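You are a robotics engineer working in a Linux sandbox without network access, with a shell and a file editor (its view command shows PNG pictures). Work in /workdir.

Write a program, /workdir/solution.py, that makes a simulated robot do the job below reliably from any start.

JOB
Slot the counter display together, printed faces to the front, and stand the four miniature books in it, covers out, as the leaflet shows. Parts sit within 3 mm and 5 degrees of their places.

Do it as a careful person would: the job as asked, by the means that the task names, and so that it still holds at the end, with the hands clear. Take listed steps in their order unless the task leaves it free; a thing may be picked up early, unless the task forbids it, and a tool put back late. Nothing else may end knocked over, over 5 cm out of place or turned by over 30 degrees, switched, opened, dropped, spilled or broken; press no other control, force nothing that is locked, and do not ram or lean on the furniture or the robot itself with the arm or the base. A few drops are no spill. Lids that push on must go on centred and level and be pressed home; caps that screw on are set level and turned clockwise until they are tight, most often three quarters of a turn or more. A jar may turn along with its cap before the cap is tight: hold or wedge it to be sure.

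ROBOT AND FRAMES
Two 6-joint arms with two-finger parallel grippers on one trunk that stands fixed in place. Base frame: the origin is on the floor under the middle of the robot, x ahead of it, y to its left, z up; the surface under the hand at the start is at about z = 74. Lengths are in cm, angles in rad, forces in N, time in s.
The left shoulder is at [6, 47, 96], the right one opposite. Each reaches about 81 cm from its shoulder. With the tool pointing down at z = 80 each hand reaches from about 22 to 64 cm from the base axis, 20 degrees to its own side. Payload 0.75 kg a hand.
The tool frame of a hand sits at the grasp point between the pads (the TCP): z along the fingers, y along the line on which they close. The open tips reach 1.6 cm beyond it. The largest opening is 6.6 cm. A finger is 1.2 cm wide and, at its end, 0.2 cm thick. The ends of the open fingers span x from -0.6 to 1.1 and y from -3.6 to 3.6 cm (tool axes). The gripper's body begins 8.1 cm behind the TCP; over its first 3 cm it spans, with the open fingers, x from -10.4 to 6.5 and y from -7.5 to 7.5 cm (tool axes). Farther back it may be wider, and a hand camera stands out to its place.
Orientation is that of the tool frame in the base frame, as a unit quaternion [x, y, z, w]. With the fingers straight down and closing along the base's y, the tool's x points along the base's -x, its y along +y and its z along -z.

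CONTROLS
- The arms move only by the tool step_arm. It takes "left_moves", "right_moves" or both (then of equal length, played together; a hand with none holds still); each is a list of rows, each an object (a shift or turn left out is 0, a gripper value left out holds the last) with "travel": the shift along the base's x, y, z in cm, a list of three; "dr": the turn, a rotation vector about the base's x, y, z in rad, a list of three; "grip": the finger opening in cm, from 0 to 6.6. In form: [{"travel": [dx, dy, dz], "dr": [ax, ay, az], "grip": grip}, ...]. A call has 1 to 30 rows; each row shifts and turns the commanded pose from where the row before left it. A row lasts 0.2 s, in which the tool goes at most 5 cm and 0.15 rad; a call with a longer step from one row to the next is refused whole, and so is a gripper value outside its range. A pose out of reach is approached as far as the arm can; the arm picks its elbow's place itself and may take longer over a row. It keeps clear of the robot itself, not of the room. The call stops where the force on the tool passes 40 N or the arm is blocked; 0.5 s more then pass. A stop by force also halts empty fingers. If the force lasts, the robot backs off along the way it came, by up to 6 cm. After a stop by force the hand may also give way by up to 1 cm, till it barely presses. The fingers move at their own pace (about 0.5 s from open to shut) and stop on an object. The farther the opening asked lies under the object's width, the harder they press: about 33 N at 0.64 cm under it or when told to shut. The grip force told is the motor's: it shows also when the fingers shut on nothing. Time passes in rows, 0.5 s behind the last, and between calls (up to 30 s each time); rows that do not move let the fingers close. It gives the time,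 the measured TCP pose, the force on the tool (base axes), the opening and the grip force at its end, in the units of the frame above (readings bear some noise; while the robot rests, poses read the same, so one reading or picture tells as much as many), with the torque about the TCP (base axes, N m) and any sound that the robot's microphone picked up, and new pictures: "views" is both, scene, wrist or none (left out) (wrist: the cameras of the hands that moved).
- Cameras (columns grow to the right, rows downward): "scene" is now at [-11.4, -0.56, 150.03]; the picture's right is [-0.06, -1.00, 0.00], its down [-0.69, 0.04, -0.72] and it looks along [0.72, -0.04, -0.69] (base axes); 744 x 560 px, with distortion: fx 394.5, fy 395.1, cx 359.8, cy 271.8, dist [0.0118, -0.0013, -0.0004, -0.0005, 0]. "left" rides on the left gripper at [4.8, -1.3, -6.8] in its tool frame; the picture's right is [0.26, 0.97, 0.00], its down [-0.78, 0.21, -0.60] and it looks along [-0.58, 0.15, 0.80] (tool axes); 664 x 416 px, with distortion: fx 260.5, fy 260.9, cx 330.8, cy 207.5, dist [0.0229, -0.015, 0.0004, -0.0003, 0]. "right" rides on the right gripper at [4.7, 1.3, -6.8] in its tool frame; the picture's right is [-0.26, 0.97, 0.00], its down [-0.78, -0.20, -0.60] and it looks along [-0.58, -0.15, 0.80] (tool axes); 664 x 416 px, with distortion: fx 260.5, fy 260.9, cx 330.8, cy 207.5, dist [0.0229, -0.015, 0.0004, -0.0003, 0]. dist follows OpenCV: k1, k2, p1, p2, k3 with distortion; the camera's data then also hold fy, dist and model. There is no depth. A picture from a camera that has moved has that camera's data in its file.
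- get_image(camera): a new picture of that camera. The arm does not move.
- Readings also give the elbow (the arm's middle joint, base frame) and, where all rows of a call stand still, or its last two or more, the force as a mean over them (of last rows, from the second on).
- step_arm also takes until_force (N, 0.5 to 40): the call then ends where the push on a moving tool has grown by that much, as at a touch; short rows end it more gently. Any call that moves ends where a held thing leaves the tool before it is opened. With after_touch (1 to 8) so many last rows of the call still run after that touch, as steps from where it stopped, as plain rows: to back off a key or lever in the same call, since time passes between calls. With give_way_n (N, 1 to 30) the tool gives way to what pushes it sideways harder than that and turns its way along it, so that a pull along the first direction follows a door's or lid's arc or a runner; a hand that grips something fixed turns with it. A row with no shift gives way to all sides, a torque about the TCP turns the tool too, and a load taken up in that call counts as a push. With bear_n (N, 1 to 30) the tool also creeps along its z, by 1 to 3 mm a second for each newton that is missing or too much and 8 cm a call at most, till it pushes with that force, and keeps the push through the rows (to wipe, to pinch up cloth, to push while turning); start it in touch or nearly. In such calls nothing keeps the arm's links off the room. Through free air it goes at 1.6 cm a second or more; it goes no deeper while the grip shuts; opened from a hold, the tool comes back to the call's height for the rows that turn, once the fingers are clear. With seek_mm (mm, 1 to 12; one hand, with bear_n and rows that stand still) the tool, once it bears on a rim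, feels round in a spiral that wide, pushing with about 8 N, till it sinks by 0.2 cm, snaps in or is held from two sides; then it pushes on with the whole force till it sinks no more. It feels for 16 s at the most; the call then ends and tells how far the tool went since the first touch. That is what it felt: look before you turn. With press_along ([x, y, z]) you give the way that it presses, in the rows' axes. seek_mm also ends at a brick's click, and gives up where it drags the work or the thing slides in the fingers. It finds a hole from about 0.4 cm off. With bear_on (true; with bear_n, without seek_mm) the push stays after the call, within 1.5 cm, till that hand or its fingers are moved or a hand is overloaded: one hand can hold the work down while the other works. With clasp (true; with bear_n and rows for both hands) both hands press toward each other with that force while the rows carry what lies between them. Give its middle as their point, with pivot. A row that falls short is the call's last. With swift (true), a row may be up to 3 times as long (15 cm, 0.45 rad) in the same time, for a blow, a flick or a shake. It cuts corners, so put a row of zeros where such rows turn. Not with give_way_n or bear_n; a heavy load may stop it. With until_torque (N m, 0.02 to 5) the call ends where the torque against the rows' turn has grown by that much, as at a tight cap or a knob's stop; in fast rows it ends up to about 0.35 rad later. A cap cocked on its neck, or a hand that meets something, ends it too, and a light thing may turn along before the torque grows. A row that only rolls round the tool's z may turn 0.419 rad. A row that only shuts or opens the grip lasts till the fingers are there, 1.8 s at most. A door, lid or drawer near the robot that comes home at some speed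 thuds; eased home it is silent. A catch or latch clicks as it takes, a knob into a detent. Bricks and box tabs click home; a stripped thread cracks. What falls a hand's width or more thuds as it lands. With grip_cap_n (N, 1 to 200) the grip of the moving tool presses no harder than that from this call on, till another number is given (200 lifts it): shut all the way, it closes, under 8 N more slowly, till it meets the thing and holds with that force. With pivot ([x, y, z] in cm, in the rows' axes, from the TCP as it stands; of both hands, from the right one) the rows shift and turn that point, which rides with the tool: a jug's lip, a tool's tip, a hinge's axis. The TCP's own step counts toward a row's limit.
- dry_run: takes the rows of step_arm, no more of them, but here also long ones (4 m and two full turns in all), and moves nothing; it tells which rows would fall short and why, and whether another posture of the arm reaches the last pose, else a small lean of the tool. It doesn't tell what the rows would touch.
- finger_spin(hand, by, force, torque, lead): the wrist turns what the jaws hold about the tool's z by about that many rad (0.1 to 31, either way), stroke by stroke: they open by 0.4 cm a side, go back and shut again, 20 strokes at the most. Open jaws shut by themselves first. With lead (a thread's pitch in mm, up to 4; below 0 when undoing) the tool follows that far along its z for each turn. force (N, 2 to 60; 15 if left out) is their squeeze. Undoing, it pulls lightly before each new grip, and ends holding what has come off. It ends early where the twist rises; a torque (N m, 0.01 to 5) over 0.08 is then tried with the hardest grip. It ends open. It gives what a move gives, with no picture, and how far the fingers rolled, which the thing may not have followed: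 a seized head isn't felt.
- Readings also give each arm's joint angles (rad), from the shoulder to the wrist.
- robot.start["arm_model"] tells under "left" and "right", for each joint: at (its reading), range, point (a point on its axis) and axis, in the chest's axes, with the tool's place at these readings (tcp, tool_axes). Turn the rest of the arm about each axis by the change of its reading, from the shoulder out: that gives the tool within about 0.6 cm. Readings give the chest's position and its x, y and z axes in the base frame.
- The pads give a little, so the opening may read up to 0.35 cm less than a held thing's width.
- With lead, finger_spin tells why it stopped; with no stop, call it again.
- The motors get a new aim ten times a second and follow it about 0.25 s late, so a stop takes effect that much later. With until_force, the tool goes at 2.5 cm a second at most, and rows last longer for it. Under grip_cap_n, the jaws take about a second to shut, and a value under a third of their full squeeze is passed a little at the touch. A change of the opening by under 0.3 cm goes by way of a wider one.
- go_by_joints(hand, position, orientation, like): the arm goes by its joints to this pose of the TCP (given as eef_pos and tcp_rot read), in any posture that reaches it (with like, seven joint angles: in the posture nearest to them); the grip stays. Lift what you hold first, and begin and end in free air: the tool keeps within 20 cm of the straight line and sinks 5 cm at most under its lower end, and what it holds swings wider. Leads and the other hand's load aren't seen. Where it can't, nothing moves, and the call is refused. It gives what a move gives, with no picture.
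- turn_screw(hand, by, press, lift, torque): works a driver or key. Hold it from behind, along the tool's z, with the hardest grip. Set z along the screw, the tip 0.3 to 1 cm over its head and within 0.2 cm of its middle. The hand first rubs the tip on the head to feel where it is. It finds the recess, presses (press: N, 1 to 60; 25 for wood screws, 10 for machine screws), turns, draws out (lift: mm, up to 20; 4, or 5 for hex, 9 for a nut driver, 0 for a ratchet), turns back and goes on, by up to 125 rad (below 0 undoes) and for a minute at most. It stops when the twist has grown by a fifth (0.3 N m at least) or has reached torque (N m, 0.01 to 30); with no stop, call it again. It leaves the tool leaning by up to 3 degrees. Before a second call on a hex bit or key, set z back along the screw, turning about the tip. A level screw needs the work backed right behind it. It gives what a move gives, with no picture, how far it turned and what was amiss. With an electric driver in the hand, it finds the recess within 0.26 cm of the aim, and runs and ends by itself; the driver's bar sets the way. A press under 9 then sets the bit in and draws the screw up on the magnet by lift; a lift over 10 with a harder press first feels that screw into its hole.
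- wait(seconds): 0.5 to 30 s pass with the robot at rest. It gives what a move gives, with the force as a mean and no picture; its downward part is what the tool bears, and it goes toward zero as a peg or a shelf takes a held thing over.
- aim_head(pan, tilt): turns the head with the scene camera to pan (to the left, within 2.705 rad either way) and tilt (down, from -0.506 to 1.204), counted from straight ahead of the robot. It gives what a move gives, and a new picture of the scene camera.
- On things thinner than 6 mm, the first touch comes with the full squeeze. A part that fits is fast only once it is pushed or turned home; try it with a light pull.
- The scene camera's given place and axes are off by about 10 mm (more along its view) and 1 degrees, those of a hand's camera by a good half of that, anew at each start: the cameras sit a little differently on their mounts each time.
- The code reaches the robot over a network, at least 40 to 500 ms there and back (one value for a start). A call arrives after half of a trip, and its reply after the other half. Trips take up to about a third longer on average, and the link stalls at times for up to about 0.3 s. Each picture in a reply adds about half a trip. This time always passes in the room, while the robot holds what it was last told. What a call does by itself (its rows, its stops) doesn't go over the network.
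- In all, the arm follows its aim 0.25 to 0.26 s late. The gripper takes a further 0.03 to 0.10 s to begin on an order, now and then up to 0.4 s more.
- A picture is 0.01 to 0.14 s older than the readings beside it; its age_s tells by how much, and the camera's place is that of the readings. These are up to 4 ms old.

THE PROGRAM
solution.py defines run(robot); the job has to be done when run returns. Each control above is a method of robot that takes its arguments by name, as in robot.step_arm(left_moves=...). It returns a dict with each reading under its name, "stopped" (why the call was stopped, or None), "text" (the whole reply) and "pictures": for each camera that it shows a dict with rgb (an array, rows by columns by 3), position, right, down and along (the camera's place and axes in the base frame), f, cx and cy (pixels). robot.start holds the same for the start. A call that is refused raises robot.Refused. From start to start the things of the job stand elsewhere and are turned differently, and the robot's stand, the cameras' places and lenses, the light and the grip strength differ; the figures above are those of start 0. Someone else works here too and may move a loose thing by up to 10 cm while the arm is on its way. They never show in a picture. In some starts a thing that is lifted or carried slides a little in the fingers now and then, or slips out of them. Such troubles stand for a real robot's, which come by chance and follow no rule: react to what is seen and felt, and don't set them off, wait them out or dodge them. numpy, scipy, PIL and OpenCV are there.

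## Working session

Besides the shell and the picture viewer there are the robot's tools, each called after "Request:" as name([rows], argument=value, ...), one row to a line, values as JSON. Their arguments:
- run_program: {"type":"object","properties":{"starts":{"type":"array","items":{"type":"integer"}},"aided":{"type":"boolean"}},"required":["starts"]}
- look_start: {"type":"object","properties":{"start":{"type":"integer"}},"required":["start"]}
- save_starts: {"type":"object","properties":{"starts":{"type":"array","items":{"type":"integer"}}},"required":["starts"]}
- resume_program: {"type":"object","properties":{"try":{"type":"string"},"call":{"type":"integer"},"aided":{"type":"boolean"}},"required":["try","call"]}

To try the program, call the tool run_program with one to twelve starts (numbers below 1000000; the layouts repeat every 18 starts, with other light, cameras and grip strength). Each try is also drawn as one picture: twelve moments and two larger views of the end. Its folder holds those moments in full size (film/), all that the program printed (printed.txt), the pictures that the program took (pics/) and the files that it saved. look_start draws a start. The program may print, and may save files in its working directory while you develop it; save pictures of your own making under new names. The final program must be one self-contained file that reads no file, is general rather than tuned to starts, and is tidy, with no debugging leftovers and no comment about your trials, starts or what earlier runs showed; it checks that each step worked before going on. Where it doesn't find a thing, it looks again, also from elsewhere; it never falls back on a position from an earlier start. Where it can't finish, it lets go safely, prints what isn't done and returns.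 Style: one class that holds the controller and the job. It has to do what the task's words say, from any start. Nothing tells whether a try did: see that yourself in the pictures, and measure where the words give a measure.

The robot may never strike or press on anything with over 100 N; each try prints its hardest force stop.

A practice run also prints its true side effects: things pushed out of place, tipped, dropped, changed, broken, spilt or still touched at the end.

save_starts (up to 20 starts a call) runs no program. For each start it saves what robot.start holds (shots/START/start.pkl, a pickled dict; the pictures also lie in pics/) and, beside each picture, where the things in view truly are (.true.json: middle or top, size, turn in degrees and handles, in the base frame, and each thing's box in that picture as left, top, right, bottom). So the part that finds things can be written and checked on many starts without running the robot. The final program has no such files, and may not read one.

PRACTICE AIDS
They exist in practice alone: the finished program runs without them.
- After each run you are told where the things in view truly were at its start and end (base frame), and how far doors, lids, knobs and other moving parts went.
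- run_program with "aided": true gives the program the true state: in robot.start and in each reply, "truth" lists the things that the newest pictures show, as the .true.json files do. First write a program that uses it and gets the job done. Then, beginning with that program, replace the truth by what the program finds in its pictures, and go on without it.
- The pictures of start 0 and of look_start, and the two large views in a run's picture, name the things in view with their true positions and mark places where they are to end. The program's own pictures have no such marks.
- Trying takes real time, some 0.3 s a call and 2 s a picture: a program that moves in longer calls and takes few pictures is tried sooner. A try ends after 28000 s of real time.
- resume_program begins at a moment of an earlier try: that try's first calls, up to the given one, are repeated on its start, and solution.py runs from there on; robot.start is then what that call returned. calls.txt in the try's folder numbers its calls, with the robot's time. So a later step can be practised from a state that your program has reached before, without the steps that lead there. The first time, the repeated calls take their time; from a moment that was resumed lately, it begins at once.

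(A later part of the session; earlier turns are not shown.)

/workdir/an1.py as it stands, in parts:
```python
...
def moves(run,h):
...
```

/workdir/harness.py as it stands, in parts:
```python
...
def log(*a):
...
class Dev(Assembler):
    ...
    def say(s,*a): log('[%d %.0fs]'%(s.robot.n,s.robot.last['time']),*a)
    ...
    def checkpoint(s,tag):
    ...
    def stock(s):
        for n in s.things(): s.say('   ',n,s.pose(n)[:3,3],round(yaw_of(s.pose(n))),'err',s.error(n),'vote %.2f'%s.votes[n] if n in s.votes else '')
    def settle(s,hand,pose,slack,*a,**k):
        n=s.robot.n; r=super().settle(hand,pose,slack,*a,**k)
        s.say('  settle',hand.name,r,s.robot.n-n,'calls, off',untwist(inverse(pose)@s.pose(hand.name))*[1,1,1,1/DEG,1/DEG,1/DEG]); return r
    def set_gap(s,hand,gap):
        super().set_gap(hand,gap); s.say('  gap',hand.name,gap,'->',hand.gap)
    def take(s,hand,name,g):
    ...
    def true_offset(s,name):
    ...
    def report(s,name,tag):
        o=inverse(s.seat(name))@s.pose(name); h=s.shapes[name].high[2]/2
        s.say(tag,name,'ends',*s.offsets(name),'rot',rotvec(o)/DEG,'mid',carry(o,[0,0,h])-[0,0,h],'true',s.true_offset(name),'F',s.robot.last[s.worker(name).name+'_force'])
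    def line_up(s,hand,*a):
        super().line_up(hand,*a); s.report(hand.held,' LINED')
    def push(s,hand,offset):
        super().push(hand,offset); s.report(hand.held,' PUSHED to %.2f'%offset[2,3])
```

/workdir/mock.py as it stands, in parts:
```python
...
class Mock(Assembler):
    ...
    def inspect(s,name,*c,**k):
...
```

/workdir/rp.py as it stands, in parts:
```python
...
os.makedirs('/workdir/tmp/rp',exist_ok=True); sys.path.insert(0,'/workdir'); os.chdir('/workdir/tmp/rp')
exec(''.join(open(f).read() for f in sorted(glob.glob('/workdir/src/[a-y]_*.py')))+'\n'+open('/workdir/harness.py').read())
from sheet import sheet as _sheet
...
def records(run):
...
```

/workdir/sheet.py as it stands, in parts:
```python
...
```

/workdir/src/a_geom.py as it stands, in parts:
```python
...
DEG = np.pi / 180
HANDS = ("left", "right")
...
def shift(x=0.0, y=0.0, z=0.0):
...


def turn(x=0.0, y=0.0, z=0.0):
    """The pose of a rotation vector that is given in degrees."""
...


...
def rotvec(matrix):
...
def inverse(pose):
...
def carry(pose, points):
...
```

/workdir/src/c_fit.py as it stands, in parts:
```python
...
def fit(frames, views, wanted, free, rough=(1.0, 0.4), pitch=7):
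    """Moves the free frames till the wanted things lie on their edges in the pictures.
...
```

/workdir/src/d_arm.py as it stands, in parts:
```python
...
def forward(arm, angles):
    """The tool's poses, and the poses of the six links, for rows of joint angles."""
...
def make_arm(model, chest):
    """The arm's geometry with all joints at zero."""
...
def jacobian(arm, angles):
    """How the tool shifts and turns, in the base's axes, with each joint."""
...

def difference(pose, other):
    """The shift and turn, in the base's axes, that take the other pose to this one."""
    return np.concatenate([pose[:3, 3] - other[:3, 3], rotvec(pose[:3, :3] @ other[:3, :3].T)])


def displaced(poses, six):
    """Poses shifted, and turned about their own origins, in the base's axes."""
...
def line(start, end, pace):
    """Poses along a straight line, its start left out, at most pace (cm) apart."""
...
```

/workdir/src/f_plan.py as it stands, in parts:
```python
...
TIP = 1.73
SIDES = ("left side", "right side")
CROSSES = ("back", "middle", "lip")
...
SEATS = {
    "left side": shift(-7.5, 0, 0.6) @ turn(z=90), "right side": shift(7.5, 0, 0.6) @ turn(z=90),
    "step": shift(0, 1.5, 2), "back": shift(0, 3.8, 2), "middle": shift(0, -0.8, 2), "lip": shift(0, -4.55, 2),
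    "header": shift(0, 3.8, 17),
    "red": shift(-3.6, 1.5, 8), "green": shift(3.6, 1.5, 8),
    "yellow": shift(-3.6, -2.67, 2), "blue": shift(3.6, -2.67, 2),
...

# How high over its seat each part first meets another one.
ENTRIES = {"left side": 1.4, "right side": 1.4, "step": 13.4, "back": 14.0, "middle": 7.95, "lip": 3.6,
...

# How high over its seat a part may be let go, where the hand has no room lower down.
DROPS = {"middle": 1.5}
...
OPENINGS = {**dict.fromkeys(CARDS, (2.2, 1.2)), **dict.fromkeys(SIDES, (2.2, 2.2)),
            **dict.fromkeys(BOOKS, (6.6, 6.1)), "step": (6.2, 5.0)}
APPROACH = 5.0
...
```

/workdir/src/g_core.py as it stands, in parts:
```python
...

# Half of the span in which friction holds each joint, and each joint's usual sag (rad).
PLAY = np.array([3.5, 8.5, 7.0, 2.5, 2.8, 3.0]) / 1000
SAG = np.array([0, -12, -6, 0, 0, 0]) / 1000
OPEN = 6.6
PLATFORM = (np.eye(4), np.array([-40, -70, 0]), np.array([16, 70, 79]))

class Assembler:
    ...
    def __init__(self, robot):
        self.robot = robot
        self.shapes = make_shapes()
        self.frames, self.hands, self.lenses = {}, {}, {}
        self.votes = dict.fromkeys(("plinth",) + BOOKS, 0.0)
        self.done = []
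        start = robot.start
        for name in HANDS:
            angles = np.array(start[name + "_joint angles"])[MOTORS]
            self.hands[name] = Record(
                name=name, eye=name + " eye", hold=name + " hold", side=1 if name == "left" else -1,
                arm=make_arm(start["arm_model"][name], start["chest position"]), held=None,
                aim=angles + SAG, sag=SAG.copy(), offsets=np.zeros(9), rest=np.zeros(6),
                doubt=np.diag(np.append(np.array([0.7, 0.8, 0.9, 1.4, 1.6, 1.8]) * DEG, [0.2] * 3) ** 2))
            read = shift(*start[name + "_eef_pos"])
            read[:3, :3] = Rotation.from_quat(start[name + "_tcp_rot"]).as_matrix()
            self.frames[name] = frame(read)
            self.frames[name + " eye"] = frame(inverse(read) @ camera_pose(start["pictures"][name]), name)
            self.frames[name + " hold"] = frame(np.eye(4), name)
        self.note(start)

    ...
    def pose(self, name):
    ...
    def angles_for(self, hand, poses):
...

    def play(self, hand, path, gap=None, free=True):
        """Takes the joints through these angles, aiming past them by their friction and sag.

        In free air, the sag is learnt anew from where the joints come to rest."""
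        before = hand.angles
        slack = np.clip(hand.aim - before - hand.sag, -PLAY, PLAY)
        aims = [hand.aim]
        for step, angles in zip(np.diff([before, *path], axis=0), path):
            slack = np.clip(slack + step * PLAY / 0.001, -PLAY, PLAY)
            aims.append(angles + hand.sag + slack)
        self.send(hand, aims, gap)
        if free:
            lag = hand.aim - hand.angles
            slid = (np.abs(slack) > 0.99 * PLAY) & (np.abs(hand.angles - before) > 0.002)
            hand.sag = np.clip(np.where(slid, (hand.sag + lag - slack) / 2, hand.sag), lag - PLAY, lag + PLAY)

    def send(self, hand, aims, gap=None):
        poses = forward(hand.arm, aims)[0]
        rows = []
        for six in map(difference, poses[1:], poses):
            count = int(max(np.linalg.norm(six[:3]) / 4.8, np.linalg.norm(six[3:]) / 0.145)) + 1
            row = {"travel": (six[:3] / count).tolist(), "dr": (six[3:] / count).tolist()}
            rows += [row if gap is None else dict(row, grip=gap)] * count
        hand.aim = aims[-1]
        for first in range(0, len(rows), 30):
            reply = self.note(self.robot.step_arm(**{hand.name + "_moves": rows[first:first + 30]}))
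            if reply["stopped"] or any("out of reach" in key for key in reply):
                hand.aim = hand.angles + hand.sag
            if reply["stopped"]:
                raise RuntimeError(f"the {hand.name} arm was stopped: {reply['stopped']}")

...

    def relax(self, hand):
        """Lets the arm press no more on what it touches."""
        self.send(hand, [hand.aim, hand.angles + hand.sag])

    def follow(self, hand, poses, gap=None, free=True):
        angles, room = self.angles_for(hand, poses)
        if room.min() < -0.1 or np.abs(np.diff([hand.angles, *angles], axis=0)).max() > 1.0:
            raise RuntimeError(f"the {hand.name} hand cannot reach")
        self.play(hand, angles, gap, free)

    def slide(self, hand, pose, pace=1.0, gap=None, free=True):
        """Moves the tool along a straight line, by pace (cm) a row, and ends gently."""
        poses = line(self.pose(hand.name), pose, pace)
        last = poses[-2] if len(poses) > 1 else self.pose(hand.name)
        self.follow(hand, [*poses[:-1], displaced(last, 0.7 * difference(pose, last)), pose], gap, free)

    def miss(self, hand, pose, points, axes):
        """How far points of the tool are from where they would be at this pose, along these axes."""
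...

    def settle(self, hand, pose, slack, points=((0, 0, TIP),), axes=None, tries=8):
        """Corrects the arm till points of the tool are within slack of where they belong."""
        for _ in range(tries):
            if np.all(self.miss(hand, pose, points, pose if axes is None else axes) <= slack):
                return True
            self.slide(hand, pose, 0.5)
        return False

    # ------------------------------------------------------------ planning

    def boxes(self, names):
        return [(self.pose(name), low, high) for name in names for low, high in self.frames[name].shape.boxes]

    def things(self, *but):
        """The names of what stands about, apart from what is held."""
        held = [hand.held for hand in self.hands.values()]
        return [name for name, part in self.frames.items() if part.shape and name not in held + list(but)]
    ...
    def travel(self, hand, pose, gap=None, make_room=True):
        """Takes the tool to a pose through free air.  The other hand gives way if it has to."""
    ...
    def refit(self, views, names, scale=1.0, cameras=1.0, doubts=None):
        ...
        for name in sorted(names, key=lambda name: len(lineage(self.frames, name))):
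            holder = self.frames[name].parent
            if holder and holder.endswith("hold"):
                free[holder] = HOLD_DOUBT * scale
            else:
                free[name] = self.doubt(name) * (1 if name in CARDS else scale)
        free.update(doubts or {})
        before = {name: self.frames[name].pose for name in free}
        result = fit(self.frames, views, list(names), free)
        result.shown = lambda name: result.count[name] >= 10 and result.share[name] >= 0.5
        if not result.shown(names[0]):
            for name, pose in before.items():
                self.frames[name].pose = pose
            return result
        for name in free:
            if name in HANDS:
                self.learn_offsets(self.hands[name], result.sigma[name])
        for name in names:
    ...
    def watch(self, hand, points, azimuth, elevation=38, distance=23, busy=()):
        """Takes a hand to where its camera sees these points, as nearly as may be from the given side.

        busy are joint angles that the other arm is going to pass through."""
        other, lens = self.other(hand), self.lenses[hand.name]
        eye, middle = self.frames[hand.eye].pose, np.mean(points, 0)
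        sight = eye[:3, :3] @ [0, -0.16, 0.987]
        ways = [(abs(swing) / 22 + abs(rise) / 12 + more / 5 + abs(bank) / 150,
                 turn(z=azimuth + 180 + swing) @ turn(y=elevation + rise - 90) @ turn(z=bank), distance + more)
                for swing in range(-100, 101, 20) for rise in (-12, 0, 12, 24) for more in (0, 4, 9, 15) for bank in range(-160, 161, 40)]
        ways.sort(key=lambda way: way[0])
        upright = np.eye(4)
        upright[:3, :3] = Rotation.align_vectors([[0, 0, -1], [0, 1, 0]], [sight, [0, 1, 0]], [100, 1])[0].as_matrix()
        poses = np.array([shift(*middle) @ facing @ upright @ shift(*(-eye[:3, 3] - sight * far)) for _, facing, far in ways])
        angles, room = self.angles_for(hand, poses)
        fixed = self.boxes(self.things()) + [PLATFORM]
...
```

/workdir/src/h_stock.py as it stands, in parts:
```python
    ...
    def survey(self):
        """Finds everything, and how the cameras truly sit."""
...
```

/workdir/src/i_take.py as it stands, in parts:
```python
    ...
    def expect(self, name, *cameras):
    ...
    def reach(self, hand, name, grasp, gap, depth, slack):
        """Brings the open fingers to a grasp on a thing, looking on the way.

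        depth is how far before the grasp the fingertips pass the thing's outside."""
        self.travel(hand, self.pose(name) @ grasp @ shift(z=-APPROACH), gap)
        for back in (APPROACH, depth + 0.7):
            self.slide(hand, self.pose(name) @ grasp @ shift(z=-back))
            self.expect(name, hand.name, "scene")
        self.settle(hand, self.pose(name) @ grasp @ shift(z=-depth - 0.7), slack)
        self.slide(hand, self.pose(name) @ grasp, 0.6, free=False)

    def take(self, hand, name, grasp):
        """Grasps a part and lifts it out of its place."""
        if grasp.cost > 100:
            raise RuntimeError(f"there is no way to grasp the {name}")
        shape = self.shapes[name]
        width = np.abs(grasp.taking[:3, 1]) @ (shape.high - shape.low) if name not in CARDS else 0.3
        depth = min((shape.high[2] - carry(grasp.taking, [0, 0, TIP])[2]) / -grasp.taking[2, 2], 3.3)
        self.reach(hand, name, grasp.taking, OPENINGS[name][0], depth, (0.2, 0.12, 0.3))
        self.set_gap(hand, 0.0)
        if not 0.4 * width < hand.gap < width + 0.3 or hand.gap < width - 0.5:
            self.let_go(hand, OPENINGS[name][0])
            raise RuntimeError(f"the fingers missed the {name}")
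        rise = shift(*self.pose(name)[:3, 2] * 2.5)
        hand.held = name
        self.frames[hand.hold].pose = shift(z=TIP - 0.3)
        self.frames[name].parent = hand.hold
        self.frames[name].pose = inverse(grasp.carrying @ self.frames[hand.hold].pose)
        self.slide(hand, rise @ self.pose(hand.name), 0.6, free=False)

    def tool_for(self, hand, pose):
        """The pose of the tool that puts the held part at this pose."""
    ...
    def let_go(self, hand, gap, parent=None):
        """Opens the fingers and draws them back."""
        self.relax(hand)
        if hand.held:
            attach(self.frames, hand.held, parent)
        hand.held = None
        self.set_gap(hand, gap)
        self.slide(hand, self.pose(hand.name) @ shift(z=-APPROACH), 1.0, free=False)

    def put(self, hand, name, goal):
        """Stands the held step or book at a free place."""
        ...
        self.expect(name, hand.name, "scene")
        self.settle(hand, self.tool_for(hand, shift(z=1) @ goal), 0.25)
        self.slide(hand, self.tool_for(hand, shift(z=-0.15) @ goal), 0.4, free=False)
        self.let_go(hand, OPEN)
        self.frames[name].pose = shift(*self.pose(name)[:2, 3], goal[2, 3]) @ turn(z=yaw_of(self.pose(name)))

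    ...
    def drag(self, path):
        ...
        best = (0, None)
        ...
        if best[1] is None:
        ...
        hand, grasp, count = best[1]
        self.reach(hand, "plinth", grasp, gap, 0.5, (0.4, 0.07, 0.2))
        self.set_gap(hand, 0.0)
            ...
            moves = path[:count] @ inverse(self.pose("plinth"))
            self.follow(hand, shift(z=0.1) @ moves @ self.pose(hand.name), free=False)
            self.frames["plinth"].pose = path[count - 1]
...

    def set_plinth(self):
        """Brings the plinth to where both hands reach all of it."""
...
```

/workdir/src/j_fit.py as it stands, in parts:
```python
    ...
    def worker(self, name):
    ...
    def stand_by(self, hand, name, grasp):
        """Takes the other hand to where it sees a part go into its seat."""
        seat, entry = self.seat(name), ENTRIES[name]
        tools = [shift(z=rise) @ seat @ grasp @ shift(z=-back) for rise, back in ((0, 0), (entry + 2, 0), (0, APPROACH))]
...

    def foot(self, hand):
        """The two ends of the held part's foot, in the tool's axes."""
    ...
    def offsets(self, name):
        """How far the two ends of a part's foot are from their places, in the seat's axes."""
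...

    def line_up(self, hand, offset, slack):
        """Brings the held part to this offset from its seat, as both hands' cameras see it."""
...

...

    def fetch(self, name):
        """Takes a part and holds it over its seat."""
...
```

View /workdir/start0/pics/000_scene.png

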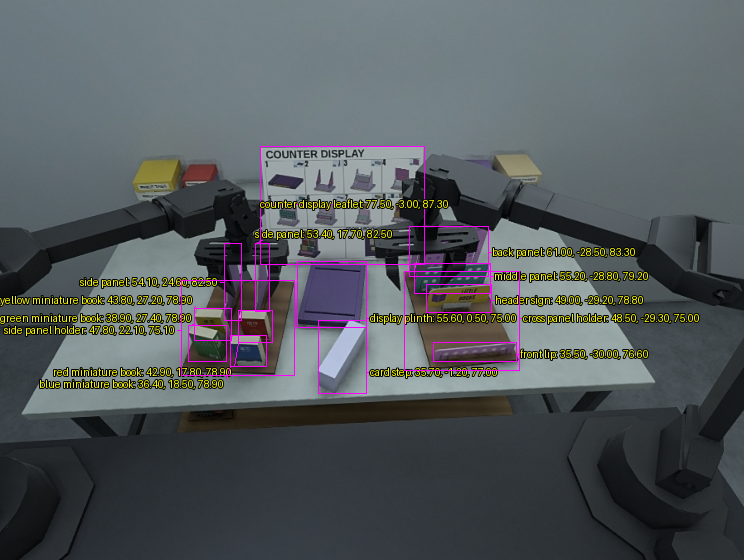

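```bash
cd /workdir; cp -r src tmp/src_v1; python3 - <<'EOF'
import re
p='src/g_core.py'; s=open(p).read()
s=s.replace('''# Half of the span in which friction holds each joint, and each joint's usual sag (rad).
PLAY = np.array([3.5, 8.5, 7.0, 2.5, 2.8, 3.0]) / 1000
SAG = np.array([0, -12, -6, 0, 0, 0]) / 1000
OPEN = 6.6
''','''# The least step that each joint makes reliably from rest (rad), and the way (cm) that gets them all sliding.
LEAST_STEP = np.array([1.3, 7, 7, 7, 7, 6]) / 1000
RUN_UP = 1.5
OPEN = 6.6
''')
s=s.replace('''            self.hands[name] = Record(
                name=name, eye=name + " eye", hold=name + " hold", side=1 if name == "left" else -1,
                arm=make_arm(start["arm_model"][name], start["chest position"]), held=None,
                aim=angles + SAG, sag=SAG.copy(), offsets=np.zeros(9), rest=np.zeros(6),
''','''            arm = make_arm(start["arm_model"][name], start["chest position"])
            self.hands[name] = Record(
                name=name, eye=name + " eye", hold=name + " hold", side=1 if name == "left" else -1, arm=arm, held=None,
                aim=angles + friction(arm, angles)[0][0], sag=np.zeros(6), offsets=np.zeros(9), rest=np.zeros(6),
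''')
a=s.index('    def play(self'); b=s.index('    def send(self')
s=s[:a]+'''    def play(self, hand, path, gap=None, free=True):
        """Takes the joints through these angles, aiming past them by their friction and sag.

        In free air, the sag is learnt anew from where the joints come to rest."""
        path = np.array([hand.angles, *path])
        sags, spans = friction(hand.arm, path)
        slack, run = np.clip((hand.aim - path[0] - sags[0] - hand.sag) / spans[0], -1, 1), np.zeros(6)
        aims = [hand.aim]
        for step, angles, sag, span in zip(np.diff(path, axis=0), path[1:], sags[1:], spans[1:]):
            run = np.where(step * run < 0, 0, run) + step
            slack = np.clip(slack + step / 0.001, -1, 1) * (run != 0)
            aims.append(angles + sag + hand.sag + slack * span)
        self.send(hand, aims, gap)
        if free:
            hand.sag = np.clip(hand.sag + 0.65 * (path[-1] - hand.angles) * (np.abs(run) > LEAST_STEP), -2 * spans[-1], 2 * spans[-1])

'''+s[b:]
s=s.replace('''                hand.aim = hand.angles + hand.sag
            if reply["stopped"]:''','''                hand.aim = self.slack_aim(hand)
            if reply["stopped"]:''')
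s=s.replace('''    def relax(self, hand):
        """Lets the arm press no more on what it touches."""
        self.send(hand, [hand.aim, hand.angles + hand.sag])
''','''    def slack_aim(self, hand):
        """The aim at which the arm stays where it is and presses on nothing."""
        return hand.angles + friction(hand.arm, hand.angles)[0][0] + hand.sag
''')
s=s.replace('''    def follow(self, hand, poses, gap=None, free=True):
        angles, room = self.angles_for(hand, poses)
        if room.min() < -0.1 or np.abs(np.diff([hand.angles, *angles], axis=0)).max() > 1.0:
            raise RuntimeError(f"the {hand.name} hand cannot reach")
        self.play(hand, angles, gap, free)
''','''    def path_for(self, hand, poses):
        angles, room = self.angles_for(hand, poses)
        if room.min() < -0.1 or np.abs(np.diff([hand.angles, *angles], axis=0)).max() > 1.0:
            raise RuntimeError(f"the {hand.name} hand cannot reach")
        return angles
''')
s=s.replace('''        self.follow(hand, [*poses[:-1], displaced(last, 0.7 * difference(pose, last)), pose], gap, free)
''','''        self.play(hand, self.path_for(hand, [*poses[:-1], displaced(last, 0.7 * difference(pose, last)), pose]), gap, free)

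    def stroke(self, hand, start, end, point=(0, 0, TIP), free=True):
        """Draws the tool back to start, and takes it to end at an even pace.

        Only joints that slide all the way stop where they should.  So those with
        little to do are left where they stick, and the others make up for it at
        a point of the tool."""
        plain = self.path_for(hand, [start, *line(start, end, 0.28)])
        slopes = jacobian(hand.arm, plain[-1])
        slopes[:3] += np.cross(slopes[3:].T, end[:3, :3] @ point).T
        slopes *= np.array([1, 1, 0.3, 4, 4, 7])[:, None]
        idle = np.abs(plain[-1] - plain[0]) < 0.0013 * len(plain)
        stuck, path = np.zeros(6, bool), plain
        for joints in ([1, 2, 3, 4, 5], [0]):
            stuck[joints] = (idle & (np.abs(path[-1] - hand.angles) < LEAST_STEP * (1 if free else 1.6)))[joints]
            path = np.where(stuck, hand.angles, plain)
            path[:, ~stuck] -= (path - plain) @ slopes.T @ np.linalg.pinv(slopes[:, ~stuck]).T
        back = np.linspace(hand.angles, path[0], 2 + int(np.linalg.norm(difference(start, self.pose(hand.name))[:3]) / 0.8))
        self.play(hand, [*back[1:], *path], free=free)
''')
a=s.index('    def settle(self'); b=s.index('    # ------------------------------------------------------------ planning')
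s=s[:a]+'''    def settle(self, hand, start, end, slack, points=((0, 0, TIP),), axes=None):
        """Repeats a stroke till it leaves points of the tool within slack of where they belong."""
        for _ in range(5):
            self.stroke(hand, start, end, np.mean(points, 0))
            if np.all(self.miss(hand, end, points, end if axes is None else axes) <= slack):
                return

'''+s[b:]
s=s.replace("result.count[name] >= 10 and result.share[name] >= 0.5","result.count[name] >= 10 and result.share[name] >= (0.36 if name in held else 0.5)")
s=s.replace('''        result = fit(self.frames, views, list(names), free)
''','''        result, held = fit(self.frames, views, list(names), free), [hand.held for hand in self.hands.values()]
''')
s=s.replace("abs(bank) / 150","abs(bank) / 90")
open(p,'w').write(s)

p='src/d_arm.py'; s=open(p).read()
s=s.replace('''def difference(pose, other):''','''def friction(arm, angles):
    """For rows of angles, what each joint's aim needs against sag, and half the span in which friction holds it."""
    wrist = forward(arm, angles)[1][2][:, :2] @ np.append(arm.points[4], 1)
    lever = np.outer(np.linalg.norm(wrist - arm.points[1, :2], axis=1), [0, 1, 0, 0, 0, 0]).clip(0, 99)
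    return (([0, 0, -9, 0, 2, 0] - 0.41 * lever) / 1000,
            np.maximum([2.5, -2.5, 7, 3, 4, 2.5] + 0.36 * lever, 2.5) / 1000)


def difference(pose, other):''').replace(".clip(0, 99)","")
open(p,'w').write(s)

p='src/i_take.py'; s=open(p).read()
a=s.index('        self.travel(hand, self.pose(name) @ grasp @ shift(z=-APPROACH), gap)'); b=s.index('    def take(self')
s=s[:a]+'''        def tool(back):
            return self.pose(name) @ grasp @ shift(z=-back)

        self.travel(hand, tool(APPROACH), gap)
        self.expect(name, hand.name, "scene")
        near = min(depth + 0.6, APPROACH - RUN_UP)
        self.stroke(hand, tool(near + RUN_UP), tool(near))
        self.expect(name, hand.name, "scene")
        if np.any(self.miss(hand, tool(near), [(0, 0, TIP)], tool(0)) > slack):
            self.settle(hand, tool(near + RUN_UP), tool(near), slack)
        self.stroke(hand, tool(near + RUN_UP), tool(0), free=False)

'''+s[b:]
s=s.replace("        self.relax(hand)\n","        self.send(hand, [hand.aim, self.slack_aim(hand)])\n")
s=s.replace('''        self.settle(hand, self.tool_for(hand, shift(z=1) @ goal), 0.25)
        self.slide(hand, self.tool_for(hand, shift(z=-0.15) @ goal), 0.4, free=False)
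''','''        for height in (1, -0.15):
            self.stroke(hand, self.tool_for(hand, shift(z=2.5) @ goal), self.tool_for(hand, shift(z=height) @ goal), free=height > 0)
''')
s=s.replace("self.follow(hand, shift(z=0.1) @ moves @ self.pose(hand.name), free=False)","self.play(hand, self.path_for(hand, shift(z=0.1) @ moves @ self.pose(hand.name)), free=False)")
s=s.replace("(0.4, 0.07, 0.2))","(0.4, 0.09, 0.25))").replace("(0.2, 0.12, 0.3))","(0.25, 0.15, 0.3))")
open(p,'w').write(s)

p='src/f_plan.py'; s=open(p).read()
a=s.index('# How high over its seat each part first'); b=s.index('# How high over its seat a part may be let go')
s=s[:a]+'''# The heights over its seat at which each part comes to a narrow place.
GATES = {"left side": (1.4,), "right side": (1.4,), "step": (13.4,),
         "back": (14.0, 8.5, 5.8), "middle": (7.95, 6.0, 4.55, 3.4), "lip": (3.6, 1.8),
         "header": (2.0,), "red": (2.8,), "green": (2.8,), "yellow": (3.6,), "blue": (3.6,)}

'''+s[b:]
open(p,'w').write(s)

p='src/j_fit.py'; s=open(p).read()
s=s.replace("ENTRIES[name]","GATES[name][0]")
a=s.index('    def line_up(self'); b=s.index('    def fetch(self')
s=s[:a]+'''    def berth(self, name, height):
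        """The pose at this height over its seat in which a part is in line with those that stand there."""
        seat = self.seat(name)
        if name == "header":
            back = inverse(seat) @ self.pose("back")
            return seat @ shift(-back[0, 3]) @ back @ shift(z=15 + height)
        if name not in CROSSES + ("step",):
            return seat @ shift(z=height)
        crossing = (SEATS[name][1, 3], 0, min(height, GATES[name][0]) + 1.4)
        left, right = (carry(inverse(seat) @ self.pose(side), crossing) for side in SIDES)
        return seat @ shift(*(left + right)[:2] / 2, height) @ turn(z=np.arctan2(*(right - left)[1::-1]) / DEG)

    def over(self, hand, height):
        return self.tool_for(hand, self.berth(hand.held, height))

    def line_up(self, hand, height, slack):
        """Brings the held part into line at this height, as both hands' cameras see it."""
        name = hand.held
        for _ in range(3):
            self.settle(hand, self.over(hand, height + RUN_UP), self.over(hand, height), slack, self.foot(hand), self.seat(name))
            self.expect(name, *HANDS)
            if np.all(self.miss(hand, self.over(hand, height), self.foot(hand), self.seat(name)) < 1.6 * np.array(slack)):
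                return

    def push(self, hand, start, end):
        """Lowers the held part in one stroke, and tells how high its higher end has stayed."""
        self.stroke(hand, self.over(hand, start), self.over(hand, end), self.foot(hand).mean(0), free=False)
        self.expect(hand.held, *HANDS)
        return self.offsets(hand.held)[:, 2].max()

    def thread(self, hand, gate, slack):
        """Takes the held part through a narrow place."""
        for _ in range(5):
            self.line_up(hand, gate + 0.45, slack)
            if self.push(hand, gate + 0.45 + RUN_UP, gate - 0.75) < gate - 0.33:
                return
        raise RuntimeError(f"the {hand.held} does not go in")

'''+s[b:]
open(p,'w').write(s)

p='harness.py'; s=open(p).read()
a=s.index('    def settle(s'); b=s.index('    def set_gap')
s=s[:a]+'''    def stroke(s,hand,start,end,point=(0,0,TIP),free=True):
        super().stroke(hand,start,end,point,free)
        ax=s.seat(hand.held) if hand.held else end
        d=(carry(s.pose(hand.name),point)-carry(end,point))@ax[:3,:3]
        s.say('   stroke' if free else '   THRUST',hand.name[0],'miss',d,'rot',(rotvec(s.pose(hand.name)[:3,:3]@end[:3,:3].T)@ax[:3,:3]/DEG).round(1),'sag',(hand.sag*1000).round().astype(int))
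'''+s[b:]
a=s.index('    def line_up(s')
s=s[:a]+'''    def line_up(s,hand,*a):
        super().line_up(hand,*a); s.report(hand.held,' LINED')
    def push(s,hand,start,end):
        r=super().push(hand,start,end); s.report(hand.held,' PUSHED to %.2f'%end); return r
'''
s=s.replace("""s.say(tag,name,'ends',*s.offsets(name),'rot',rotvec(o)/DEG,'mid',carry(o,[0,0,h])-[0,0,h],'true',s.true_offset(name),'F',s.robot.last[s.worker(name).name+'_force'])""",
"""s.say(tag,name,'ends',*s.offsets(name),'lean %.1f'%(rotvec(o)/DEG)[0],'mid',carry(o,[0,0,h])-[0,0,h],'true',s.true_offset(name),'Fz',s.robot.last[s.worker(name).name+'_force'][2])""")
open(p,'w').write(s)
EOF
grep -n "ENTRIES\|relax\|follow\|SAG\|PLAY" src/* m*.py mock.py rp.py | cut -c1-140
cat > d2.py <<'EOF'
SLACK={**dict.fromkeys(SIDES,(0.12,0.07,0.25)),'step':(0.06,0.15,0.25),**dict.fromkeys(CROSSES,(0.08,0.08,0.25)),'header':(0.15,0.07,0.25)}
def run(robot):
    a=Dev(robot)
    try:
        if robot.start['time']==0:
            a.survey(); a.checkpoint('survey')
            a.set_plinth(); a.stock(); a.checkpoint('plinth')
        for name in SIDES+('step','back'):
            if name in a.done: continue
            hand=a.worker(name)
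            if not hand.held: a.fetch(name); a.report(name,'over'); a.checkpoint('over '+name)
            for gate in GATES[name]: a.thread(hand,gate,SLACK[name])
            if name=='step': a.line_up(hand,0.5,(0.1,0.06,0.2))
            a.push(hand,2 if name=='step' else a.offsets(name)[:,2].max(),-0.1)
            a.let_go(hand,OPENINGS[name][1],'plinth'); a.done.append(name)
            a.inspect(name,*HANDS)
            for n in a.done: a.report(n,'FREE')
            a.checkpoint(name)
    except Exception as e: log(traceback.format_exc()); print(repr(e))
EOF
./build.py d2.py
```

```text
m2.py:4:    G=m.choose(hand,name,goal,ENTRIES[name]);c,g=G.cost,G.taking
m2.py:7:        for place,rise,gap in((m.pose(name),3,OPENINGS[name][0]),(goal,ENTRIES[name]+1.5,OPENINGS[name][1])):
mock.py:24:    def relax(s,h): pass
mock.py:24:    def relax(s,h): pass
```

Request:
run_program(starts=[0,6], aided=true)

```text
start 0: the program ran to its end; ended at 46 s after 13 calls; force stops 0; side effects: none; picture: runs/013_start0/film.png
truly, at the start (base frame, cm): display plinth middle [55.6, 0.5, 75.0], turned 172.0 degrees; side panel middle [54.1, 24.6, 82.5], turned -95.0 degrees; side panel middle [53.4, 17.7, 82.5], turned -95.0 degrees; front lip middle [35.5, -30.0, 76.6], turned -87.0 degrees; middle panel middle [55.2, -28.8, 79.2], turned -87.0 degrees; back panel middle [61.0, -28.5, 83.3], turned -87.0 degrees; card step middle [35.7, -1.2, 77.0], turned -29.0 degrees; header sign middle [49.0, -29.2, 78.8], turned -87.0 degrees; red miniature book middle [42.9, 17.8, 78.9], turned 175.0 degrees; green miniature book middle [38.9, 27.4, 78.9], turned -19.0 degrees; yellow miniature book middle [43.8, 27.2, 78.9], turned 175.0 degrees; blue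 miniature book middle [36.4, 18.5, 78.9], turned 175.0 degrees; side panel holder middle [47.8, 22.1, 75.1], turned -95.0 degrees; cross panel holder middle [48.5, -29.3, 75.0], turned -87.0 degrees; counter display leaflet middle [77.5, -3.0, 87.3], turned -90.0 degrees
truly, at the end (base frame, cm): display plinth middle [55.6, 0.5, 75.0], turned 172.0 degrees; side panel middle [54.1, 24.6, 82.5], turned -95.0 degrees; side panel middle [53.4, 17.7, 82.5], turned -95.0 degrees; front lip middle [35.5, -30.0, 76.6], turned -87.0 degrees; middle panel middle [55.2, -28.8, 79.2], turned -87.0 degrees; back panel middle [61.0, -28.5, 83.3], turned -87.0 degrees; card step middle [36.3, 4.8, 77.0], turned -30.0 degrees; header sign middle [49.0, -29.2, 78.8], turned -87.0 degrees; red miniature book middle [42.9, 17.8, 78.9], turned 175.0 degrees; green miniature book middle [38.9, 27.4, 78.9], turned -19.0 degrees; yellow miniature book middle [43.8, 27.2, 78.9], turned 175.0 degrees; blue miniature book middle [36.4, 18.5, 78.9], turned 175.0 degrees; side panel holder middle [47.8, 22.1, 75.1], turned -95.0 degrees; cross panel holder middle [48.5, -29.3, 75.0], turned -87.0 degrees; counter display leaflet middle [77.5, -3.0, 87.3], turned -90.0 degrees
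RuntimeError('the step is not where it was')

start 6: the program ran to its end; ended at 278 s after 127 calls; force stops 0; side effects: display side is still touched; display side does not stay where it was left; picture: runs/013_start6/film.png
truly, at the start (base frame, cm): display plinth middle [53.1, -3.4, 75.0], turned -61.0 degrees; side panel middle [51.6, 26.9, 82.5], turned -95.0 degrees; side panel middle [50.9, 19.9, 82.5], turned -95.0 degrees; front lip middle [35.3, -32.1, 76.6], turned -89.0 degrees; middle panel middle [55.1, -31.7, 79.2], turned -89.0 degrees; back panel middle [60.9, -31.6, 83.3], turned -89.0 degrees; card step middle [30.3, -41.4, 77.0], turned 89.0 degrees; header sign middle [48.8, -31.8, 78.8], turned -89.0 degrees; red miniature book middle [40.4, 20.1, 78.9], turned 175.0 degrees; green miniature book middle [34.8, 30.1, 78.9], turned 175.0 degrees; yellow miniature book middle [41.3, 29.4, 78.9], turned 175.0 degrees; blue miniature book middle [35.1, 18.7, 78.9], turned -180.0 degrees; cross panel holder middle [48.3, -31.8, 75.0], turned -89.0 degrees; side panel holder middle [45.3, 24.3, 75.1], turned -95.0 degrees
truly, at the end (base frame, cm): display plinth middle [36.3, -5.4, 75.0], turned -135.0 degrees; side panel middle [31.1, -11.1, 83.7], turned -135.0 degrees; side panel middle [41.5, 0.0, 82.3], turned -135.0 degrees; front lip middle [35.3, -32.1, 76.6], turned -89.0 degrees; middle panel middle [55.1, -31.7, 79.2], turned -89.0 degrees; back panel middle [60.9, -31.6, 83.3], turned -89.0 degrees; card step middle [30.3, -41.4, 77.0], turned 89.0 degrees; header sign middle [48.8, -31.8, 78.8], turned -89.0 degrees; green miniature book middle [34.8, 30.1, 78.9], turned 175.0 degrees; blue miniature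 book middle [35.1, 18.7, 78.9], turned -180.0 degrees; cross panel holder middle [48.3, -31.8, 75.0], turned -89.0 degrees; side panel holder middle [45.3, 24.3, 75.1], turned -95.0 degrees
RuntimeError('the right side does not go in')
```

```bash
cd /workdir; ./lg 013_start0 | tail; echo; ./lg 013_start6 "checkpoint plinth" | grep -v "fit#"
```

```text
[10 13s] fit#1 scene+left+right cross holder 302/0.66 moved [.01 -.05 0 0 . -.13] err [.45 .1 -.] .8 2.9s
[10 13s] == checkpoint survey
[10 13s] TAKE step cost .0 tilt 0
[13 45s] fit#2 right+scene step 115/0.01 moved [. 0 . 0 . .] err [-.31 -6. -.01] -179.1 1.3s
[13 45s] fit#3 right+scene step 116/0.01 moved [. 0 . 0 . .] err [-.31 -6. -.01] -179.1 1.4s
RuntimeError: the step is not where it was


[29 75s] == checkpoint plinth
[30 85s] TAKE left side cost .8 tilt 20
[34 92s] stroke l miss [-.23 .1 -.06] rot [.2 -.2 -.2] sag [0 -6 3 -1 3 1]
[37 99s] THRUST l miss [.11 .06 .02] rot [-.2 .3 .] sag [0 -6 3 -1 3 1]
[38 100s] gap left .0 -> .22
[43 113s] over left side ends [.06 -.23 3.4] [.06 -.28 3.29] lean .3 mid [.13 -.29 3.35] true [.07 -.36 3.3] yaw 0 tilt 1 Fz -.1
[43 113s] == checkpoint over left side
[44 116s] stroke l miss [.17 .01 .2] rot [.2 0 -.2] sag [-3 -6 3 3 -3 -4]
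[45 119s] stroke l miss [.09 .02 -.02] rot [.2 0 -.2] sag [-3 -8 7 3 -5 -4]
[48 124s] stroke l miss [-.05 .08 -.24] rot [.2 .1 -.3] sag [-3 -9 4 3 -2 -4]
[49 126s] stroke l miss [.08 0 -.01] rot [.1 .1 -.4] sag [-3 -12 9 3 -4 -4]
[51 126s] LINED left side ends [.06 0 1.9] [.06 -.08 1.9] lean .2 mid [.06 -.06 1.9] true [-.07 -.08 1.9] yaw 0 tilt 0 Fz .6
[52 132s] THRUST l miss [.09 -.06 .51] rot [.1 -.4 -.6] sag [-3 -12 9 3 -4 -4]
[54 132s] PUSHED to .65 left side ends [-.07 0 .89] [-.07 -.04 .85] lean .3 mid [-.04 -.05 .87] true [-.14 0 .8] yaw 0 tilt 0 Fz .6
[55 136s] THRUST l miss [-.18 .1 -.09] rot [.2 .1 -.] sag [-3 -12 9 3 -4 -4]
[57 136s] PUSHED to -.10 left side ends [-.06 0 .1] [-.06 -.05 .15] lean -.1 mid [-.1 -.01 .13] true [-.14 0 .1] yaw 0 tilt 0 Fz .6
[59 140s] gap left 2.2 -> 2.19
[62 142s] FREE left side ends [-.05 0 .01] [-.05 -.06 .02] lean -.2 mid [-.05 -.01 .02] true [-.14 0 .] yaw 0 tilt 0 Fz -.8
[62 142s] == checkpoint left side
[63 147s] TAKE right side cost 1.4 tilt 30
[67 155s] stroke l miss [.17 -.12 .02] rot [.1 .3 .1] sag [-1 -8 5 -6 -5 0]
[70 159s] stroke l miss [.01 .01 -.14] rot [0 -.5 -.1] sag [-2 -4 -1 2 0 -5]
[71 164s] THRUST l miss [-.05 -.07 .08] rot [. -.2 .1] sag [-2 -4 -1 2 0 -5]
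[72 165s] gap left .0 -> .22
[77 179s] over right side ends [.26 -.22 3.37] [.26 -.03 3.34] lean .2 mid [.27 -.15 3.36] true [.28 -.14 3.4] yaw 1 tilt 0 Fz -.5
[77 179s] == checkpoint over right side
[78 186s] stroke l miss [.03 .07 -.07] rot [.4 .3 .2] sag [-1 -17 14 2 -8 -5]
[79 188s] stroke l miss [.09 -.12 .14] rot [-.1 -.3 -.1] sag [-1 -16 13 2 -8 -5]
[80 190s] stroke l miss [-.02 .03 .07] rot [.3 .3 -.] sag [-1 -14 12 2 -8 -5]
[82 190s] LINED right side ends [-.07 .08 1.91] [-.07 .06 1.84] lean .3 mid [-.03 .03 1.87] true [. 0 1.9] yaw 0 tilt 1 Fz .0
[83 196s] THRUST l miss [.2 -.02 .57] rot [-.2 -.1 -.1] sag [-1 -14 12 2 -8 -5]
[85 196s] PUSHED to .65 right side ends [.06 .01 1.33] [.05 .01 1.19] lean .3 mid [.15 -.03 1.26] true [.21 -.07 1.3] yaw 0 tilt 1 Fz 5.7
[86 201s] stroke l miss [.26 -.06 .01] rot [-.1 .1 -.] sag [-1 -19 14 2 -8 -5]
[87 203s] stroke l miss [.15 -.01 .16] rot [. -.2 -.2] sag [-1 -19 14 1 -8 -1]
[88 206s] stroke l miss [.27 -.16 .54] rot [-.3 -.5 -.2] sag [-1 -16 14 1 -8 -1]
[89 208s] stroke l miss [.1 -.05 .16] rot [0 .3 .2] sag [-1 -17 14 1 -8 -1]
[90 211s] stroke l miss [.03 .08 .24] rot [.2 .1 -.3] sag [-1 -11 8 1 -8 -1]
[92 211s] LINED right side ends [-.01 .06 2.18] [-.01 -.03 2.15] lean -.3 mid [.01 .05 2.16] true [.07 .08 2.2] yaw 0 tilt 0 Fz .3
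[93 216s] THRUST l miss [.41 -.34 .7] rot [-.2 -.9 -.5] sag [-1 -11 8 1 -8 -1]
[95 216s] PUSHED to .65 right side ends [.27 -.27 1.4] [.27 -.34 1.42] lean .1 mid [.26 -.31 1.41] true [.35 -.35 1.4] yaw 0 tilt 0 Fz 6.5
[96 221s] stroke l miss [.3 -.11 .03] rot [-.2 -.4 .1] sag [-1 -15 14 1 -6 -3]
[97 223s] stroke l miss [.01 .04 -.13] rot [0 .1 .1] sag [-1 -20 14 1 -6 -3]
[99 223s] LINED right side ends [.05 .02 1.7] [.05 .05 1.71] lean -.2 mid [.05 .07 1.7] true [.07 .08 1.7] yaw 1 tilt 0 Fz .1
[100 229s] THRUST l miss [.18 -.16 .62] rot [-.1 -.4 -.3] sag [-1 -20 14 1 -6 -3]
[102 229s] PUSHED to .65 right side ends [.07 -.07 1.25] [.07 -.06 1.23] lean .5 mid [.08 -.13 1.24] true [.14 -.14 1.3] yaw 0 tilt 1 Fz 5.7
[103 234s] stroke l miss [.05 .13 .33] rot [-.1 -.3 .3] sag [0 -14 9 3 -5 -5]
[104 237s] stroke l miss [-.18 -.02 -.15] rot [.2 .3 .1] sag [-1 -15 9 3 -8 -5]
[105 240s] stroke l miss [.08 -.17 .04] rot [-.1 -.3 -.] sag [-2 -14 9 3 -4 -5]
[106 242s] stroke l miss [-.01 .13 -.07] rot [.3 .2 .1] sag [-2 -19 14 3 -8 -4]
[107 244s] stroke l miss [.07 -.18 .31] rot [-.5 -.6 -.2] sag [-2 -14 10 3 -8 -4]
[110 249s] stroke l miss [.24 .1 .15] rot [. -.3 -.2] sag [-2 -14 13 3 -6 -1]
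[111 252s] stroke l miss [.02 .11 -.04] rot [-.1 .1 .2] sag [0 -14 12 3 -6 -2]
[112 254s] stroke l miss [-.01 -.01 -.09] rot [-.1 0 -.1] sag [0 -13 9 3 -2 -2]
[115 259s] stroke l miss [-.06 .03 .05] rot [.2 .5 .] sag [0 -14 11 3 -6 -2]
[117 259s] LINED right side ends [-.11 .11 1.88] [-.11 .1 1.76] lean .2 mid [-.04 .07 1.82] true [.07 .08 1.8] yaw 0 tilt 1 Fz .9
[118 264s] THRUST l miss [.21 -.18 .61] rot [-.4 -.4 -.4] sag [0 -14 11 3 -6 -2]
[120 264s] PUSHED to .65 right side ends [.14 -.07 1.31] [.14 -.09 1.28] lean .2 mid [.17 -.1 1.3] true [.21 -.07 1.3] yaw 0 tilt 1 Fz 4.8
[121 270s] stroke l miss [-.05 -.16 -.03] rot [.2 .2 -.2] sag [0 -15 13 3 -6 -2]
[122 272s] stroke l miss [-.03 .03 -.07] rot [. .3 -.] sag [0 -18 14 3 -8 0]
[124 272s] LINED right side ends [-.1 .03 1.82] [-.1 0 1.7] lean .1 mid [-.03 .01 1.76] true [. 0 1.8] yaw 0 tilt 1 Fz 1.2
[125 278s] THRUST l miss [.43 -.33 .6] rot [-.4 -.7 -.3] sag [0 -18 14 3 -8 0]
[127 278s] PUSHED to .65 right side ends [.21 -.14 1.45] [.2 -.16 1.36] lean .4 mid [.26 -.2 1.4] true [.35 -.21 1.4] yaw 0 tilt 1 Fz 9.4
RuntimeError: the right side does not go in
```

```bash
cd /workdir; cat an1.py; sed -n 1,30p rp.py | cut -c1-200
```

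```text
exec(open('/workdir/rp.py').read().split("if __name__")[0])
np.set_printoptions(precision=1,suppress=True,linewidth=200,formatter={'float':lambda x:'%5.1f'%x})
def moves(run,h):
    R=records(run);d=R[0][2];arm=make_arm(d['arm_model'][h],d['chest position'])
    q=np.array(d[h+'_joint angles'])[MOTORS];T=forward(arm,q+SAG)[0][0];aim=q+SAG
    for i,(k,kw,r) in enumerate(R):
        if k=='step_arm' and h+'_moves' in kw:
            for row in kw[h+'_moves']: T=displaced(T,np.r_[row.get('travel',[0,0,0]),row.get('dr',[0,0,0])])
            a=backward(arm,T)[0][0];p=np.array(r[h+'_joint angles'])[MOTORS]
            yield i,len(kw[h+'_moves']),a-aim,p-q,a-p,p,r
            aim,q=a,p
if __name__=='__main__':
  for i,n,da,dq,lag,q,r in moves(sys.argv[1],sys.argv[2]):
    if int(sys.argv[3])<=i<=int(sys.argv[4]): print(i,'%2d'%n,'daim',np.clip(da*1e3,-99,99),'dq',np.clip(dq*1e3,-99,99),'lag',lag*1e3)
"""offline tools: replay of recorded replies, and viewing of saved fits"""
import glob,os,sys,pickle,json,time
os.makedirs('/workdir/tmp/rp',exist_ok=True); sys.path.insert(0,'/workdir'); os.chdir('/workdir/tmp/rp')
exec(''.join(open(f).read() for f in sorted(glob.glob('/workdir/src/[a-y]_*.py')))+'\n'+open('/workdir/harness.py').read())
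from sheet import sheet as _sheet
SH=make_shapes()
def sheet(ims,cols=2): _sheet(ims,cols,'/workdir/tmp/a.png')
def rundir(run): return glob.glob('/workdir/runs/%s'%(run if 'start' in run else run+'_*'))[0]
def records(run):
    f=open(rundir(run)+'/rec.pkl','rb');out=[]
    while True:
        try: k,kw,r=pickle.load(f)
        except EOFError: return out
        out.append((k,kw,r))
def unpack(r):
    return dict(r,pictures={c:dict(p,rgb=cv2.imdecode(p['rgb'],1)) for c,p in r['pictures'].items()})
class Replay:
    Refused=type('Refused',(Exception,),{})
    def __init__(s,run): s.rec=records(run); s.start=unpack(s.rec[0][2]); s.i=0
    def __getattr__(s,k):
        def g(**kw):
            s.i+=1
            if s.i>=len(s.rec) or s.rec[s.i][0]!=k: raise EOFError('replay ends at %d %s'%(s.i,k))
            return unpack(s.rec[s.i][2])
        return g
def full(fr): return {k:frame(p.pose.copy(),p.parent,SH[k] if p.shape else None) for k,p in fr.items()}
def load_fit(run,n):
    d=pickle.load(open((rundir(run) if run else '.')+'/fit_%03d.pkl'%n,'rb'));V=[]
    for v in d['views']:
        w=develop(dict(rgb=cv2.imdecode(v['png'],1),f=1,cx=0,cy=0)); w.__dict__.update(v); w.hidden=cv2.imdecode(v['hid'],0); V.append(w)
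```

```bash
cd /workdir; sed -i 's/T=forward(arm,q+SAG)\[0\]\[0\];aim=q+SAG/aim=q+friction(arm,q)[0][0];T=forward(arm,aim)[0][0]/' an1.py; cat > tmp/k.py <<'EOF'
__name__='x'
exec(open('/workdir/an1.py').read())
run,h='013_start6','left'
d=records(run)[0][2];arm=make_arm(d['arm_model'][h],d['chest position'])
L=[];Tq=[]
for i,n,da,dq,lag,q,r in moves(run,h):
    if i>=78:
        J=jacobian(arm,q); J[:3]/=100
        tq=J.T@np.r_[r[h+'_force'],r[h+'_wrist_torque']]
        L.append(lag);Tq.append(tq)
        if i<104: print(i,'lag',lag*1e3,'tq x10',tq*10,'F',np.array(r[h+'_force']))
L=np.array(L);Tq=np.array(Tq)
for j in range(6): print(j,np.polyfit(L[:,j],Tq[:,j],1),np.corrcoef(L[:,j],Tq[:,j])[0,1].round(2))
EOF
python3 tmp/k.py
```

```text
78 lag [ -4.3 -27.2  27.4   3.8 -22.3  -2.1] tq x10 [  4.2   1.3   2.5   1.2   2.1   0.1] F [ -1.0   0.5   0.0]
79 lag [ -1.6 -20.3  -2.8  -1.2  -4.6  -4.2] tq x10 [ -4.2  10.0  16.2  -0.0  11.7   0.5] F [ -2.0   5.4  -0.8]
80 lag [ -1.6 -19.1  -4.3   1.8  -4.9  -7.0] tq x10 [ -0.4   5.0  12.6   0.4  10.6  -0.0] F [ -2.3   4.8   0.0]
83 lag [ -3.9 -18.8  26.9  -0.2 -22.8   3.0] tq x10 [  3.7 -32.7 -15.1   0.2   1.1  -0.0] F [ -1.2   1.1   5.7]
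86 lag [  0.4 -26.1   7.7  -2.2  -7.5  -4.5] tq x10 [ -5.3  14.1  20.7  -0.5  13.7  -0.1] F [ -2.4   6.8  -1.4]
87 lag [  1.3 -24.8  18.4  -2.2 -11.4   2.6] tq x10 [  0.1  -6.0  -4.8  -0.2  -1.4  -0.0] F [  0.4  -0.9   1.0]
88 lag [ -1.6 -19.5   4.5  -1.8  -7.8   0.5] tq x10 [  1.5   5.6   8.6   0.5   6.2  -0.2] F [ -1.4   2.3  -0.4]
89 lag [ -1.6 -22.6   5.5   1.2  -7.1  -8.3] tq x10 [ -1.2   2.8   4.5   0.2   3.7   0.3] F [ -0.5   1.3  -0.1]
90 lag [ -1.6 -13.5 -11.5   3.2  -2.5  -1.7] tq x10 [ -2.5   2.0   8.4  -0.3   7.7  -0.1] F [ -1.3   3.5   0.3]
93 lag [ -2.3 -13.0  18.9  -2.2 -10.2   7.1] tq x10 [ -2.9 -37.8 -12.6  -1.7   4.2  -0.0] F [ -1.9   5.0   6.5]
96 lag [ -3.5 -21.8  15.4   1.2  -7.1  -1.2] tq x10 [ -1.5  -9.2  -6.7  -0.4  -1.7   0.3] F [  0.6  -0.8   1.5]
97 lag [ -1.2 -27.7   9.8   1.2 -10.6  -5.4] tq x10 [  3.5   4.0  14.6   1.9  11.3   0.1] F [ -3.5   6.0   0.1]
100 lag [ -0.6 -19.1  19.9  -3.1 -13.1   5.4] tq x10 [ -1.9 -33.8 -18.6  -2.1  -1.6  -0.2] F [  0.2   0.1   5.7]
103 lag [ -2.2 -16.0   5.1   1.1  -6.3  -5.1] tq x10 [  1.5  -8.9  -5.2   0.1  -0.6   0.3] F [ -0.2  -0.3   1.5]
0 [ 12.6   0.1] 0.07
1 [-107.4  -3.0] -0.26
2 [-85.0   0.8] -0.72
3 [  4.9  -0.0] 0.13
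4 [ 33.7   0.7] 0.36
5 [ -1.2   0.0] -0.24
```

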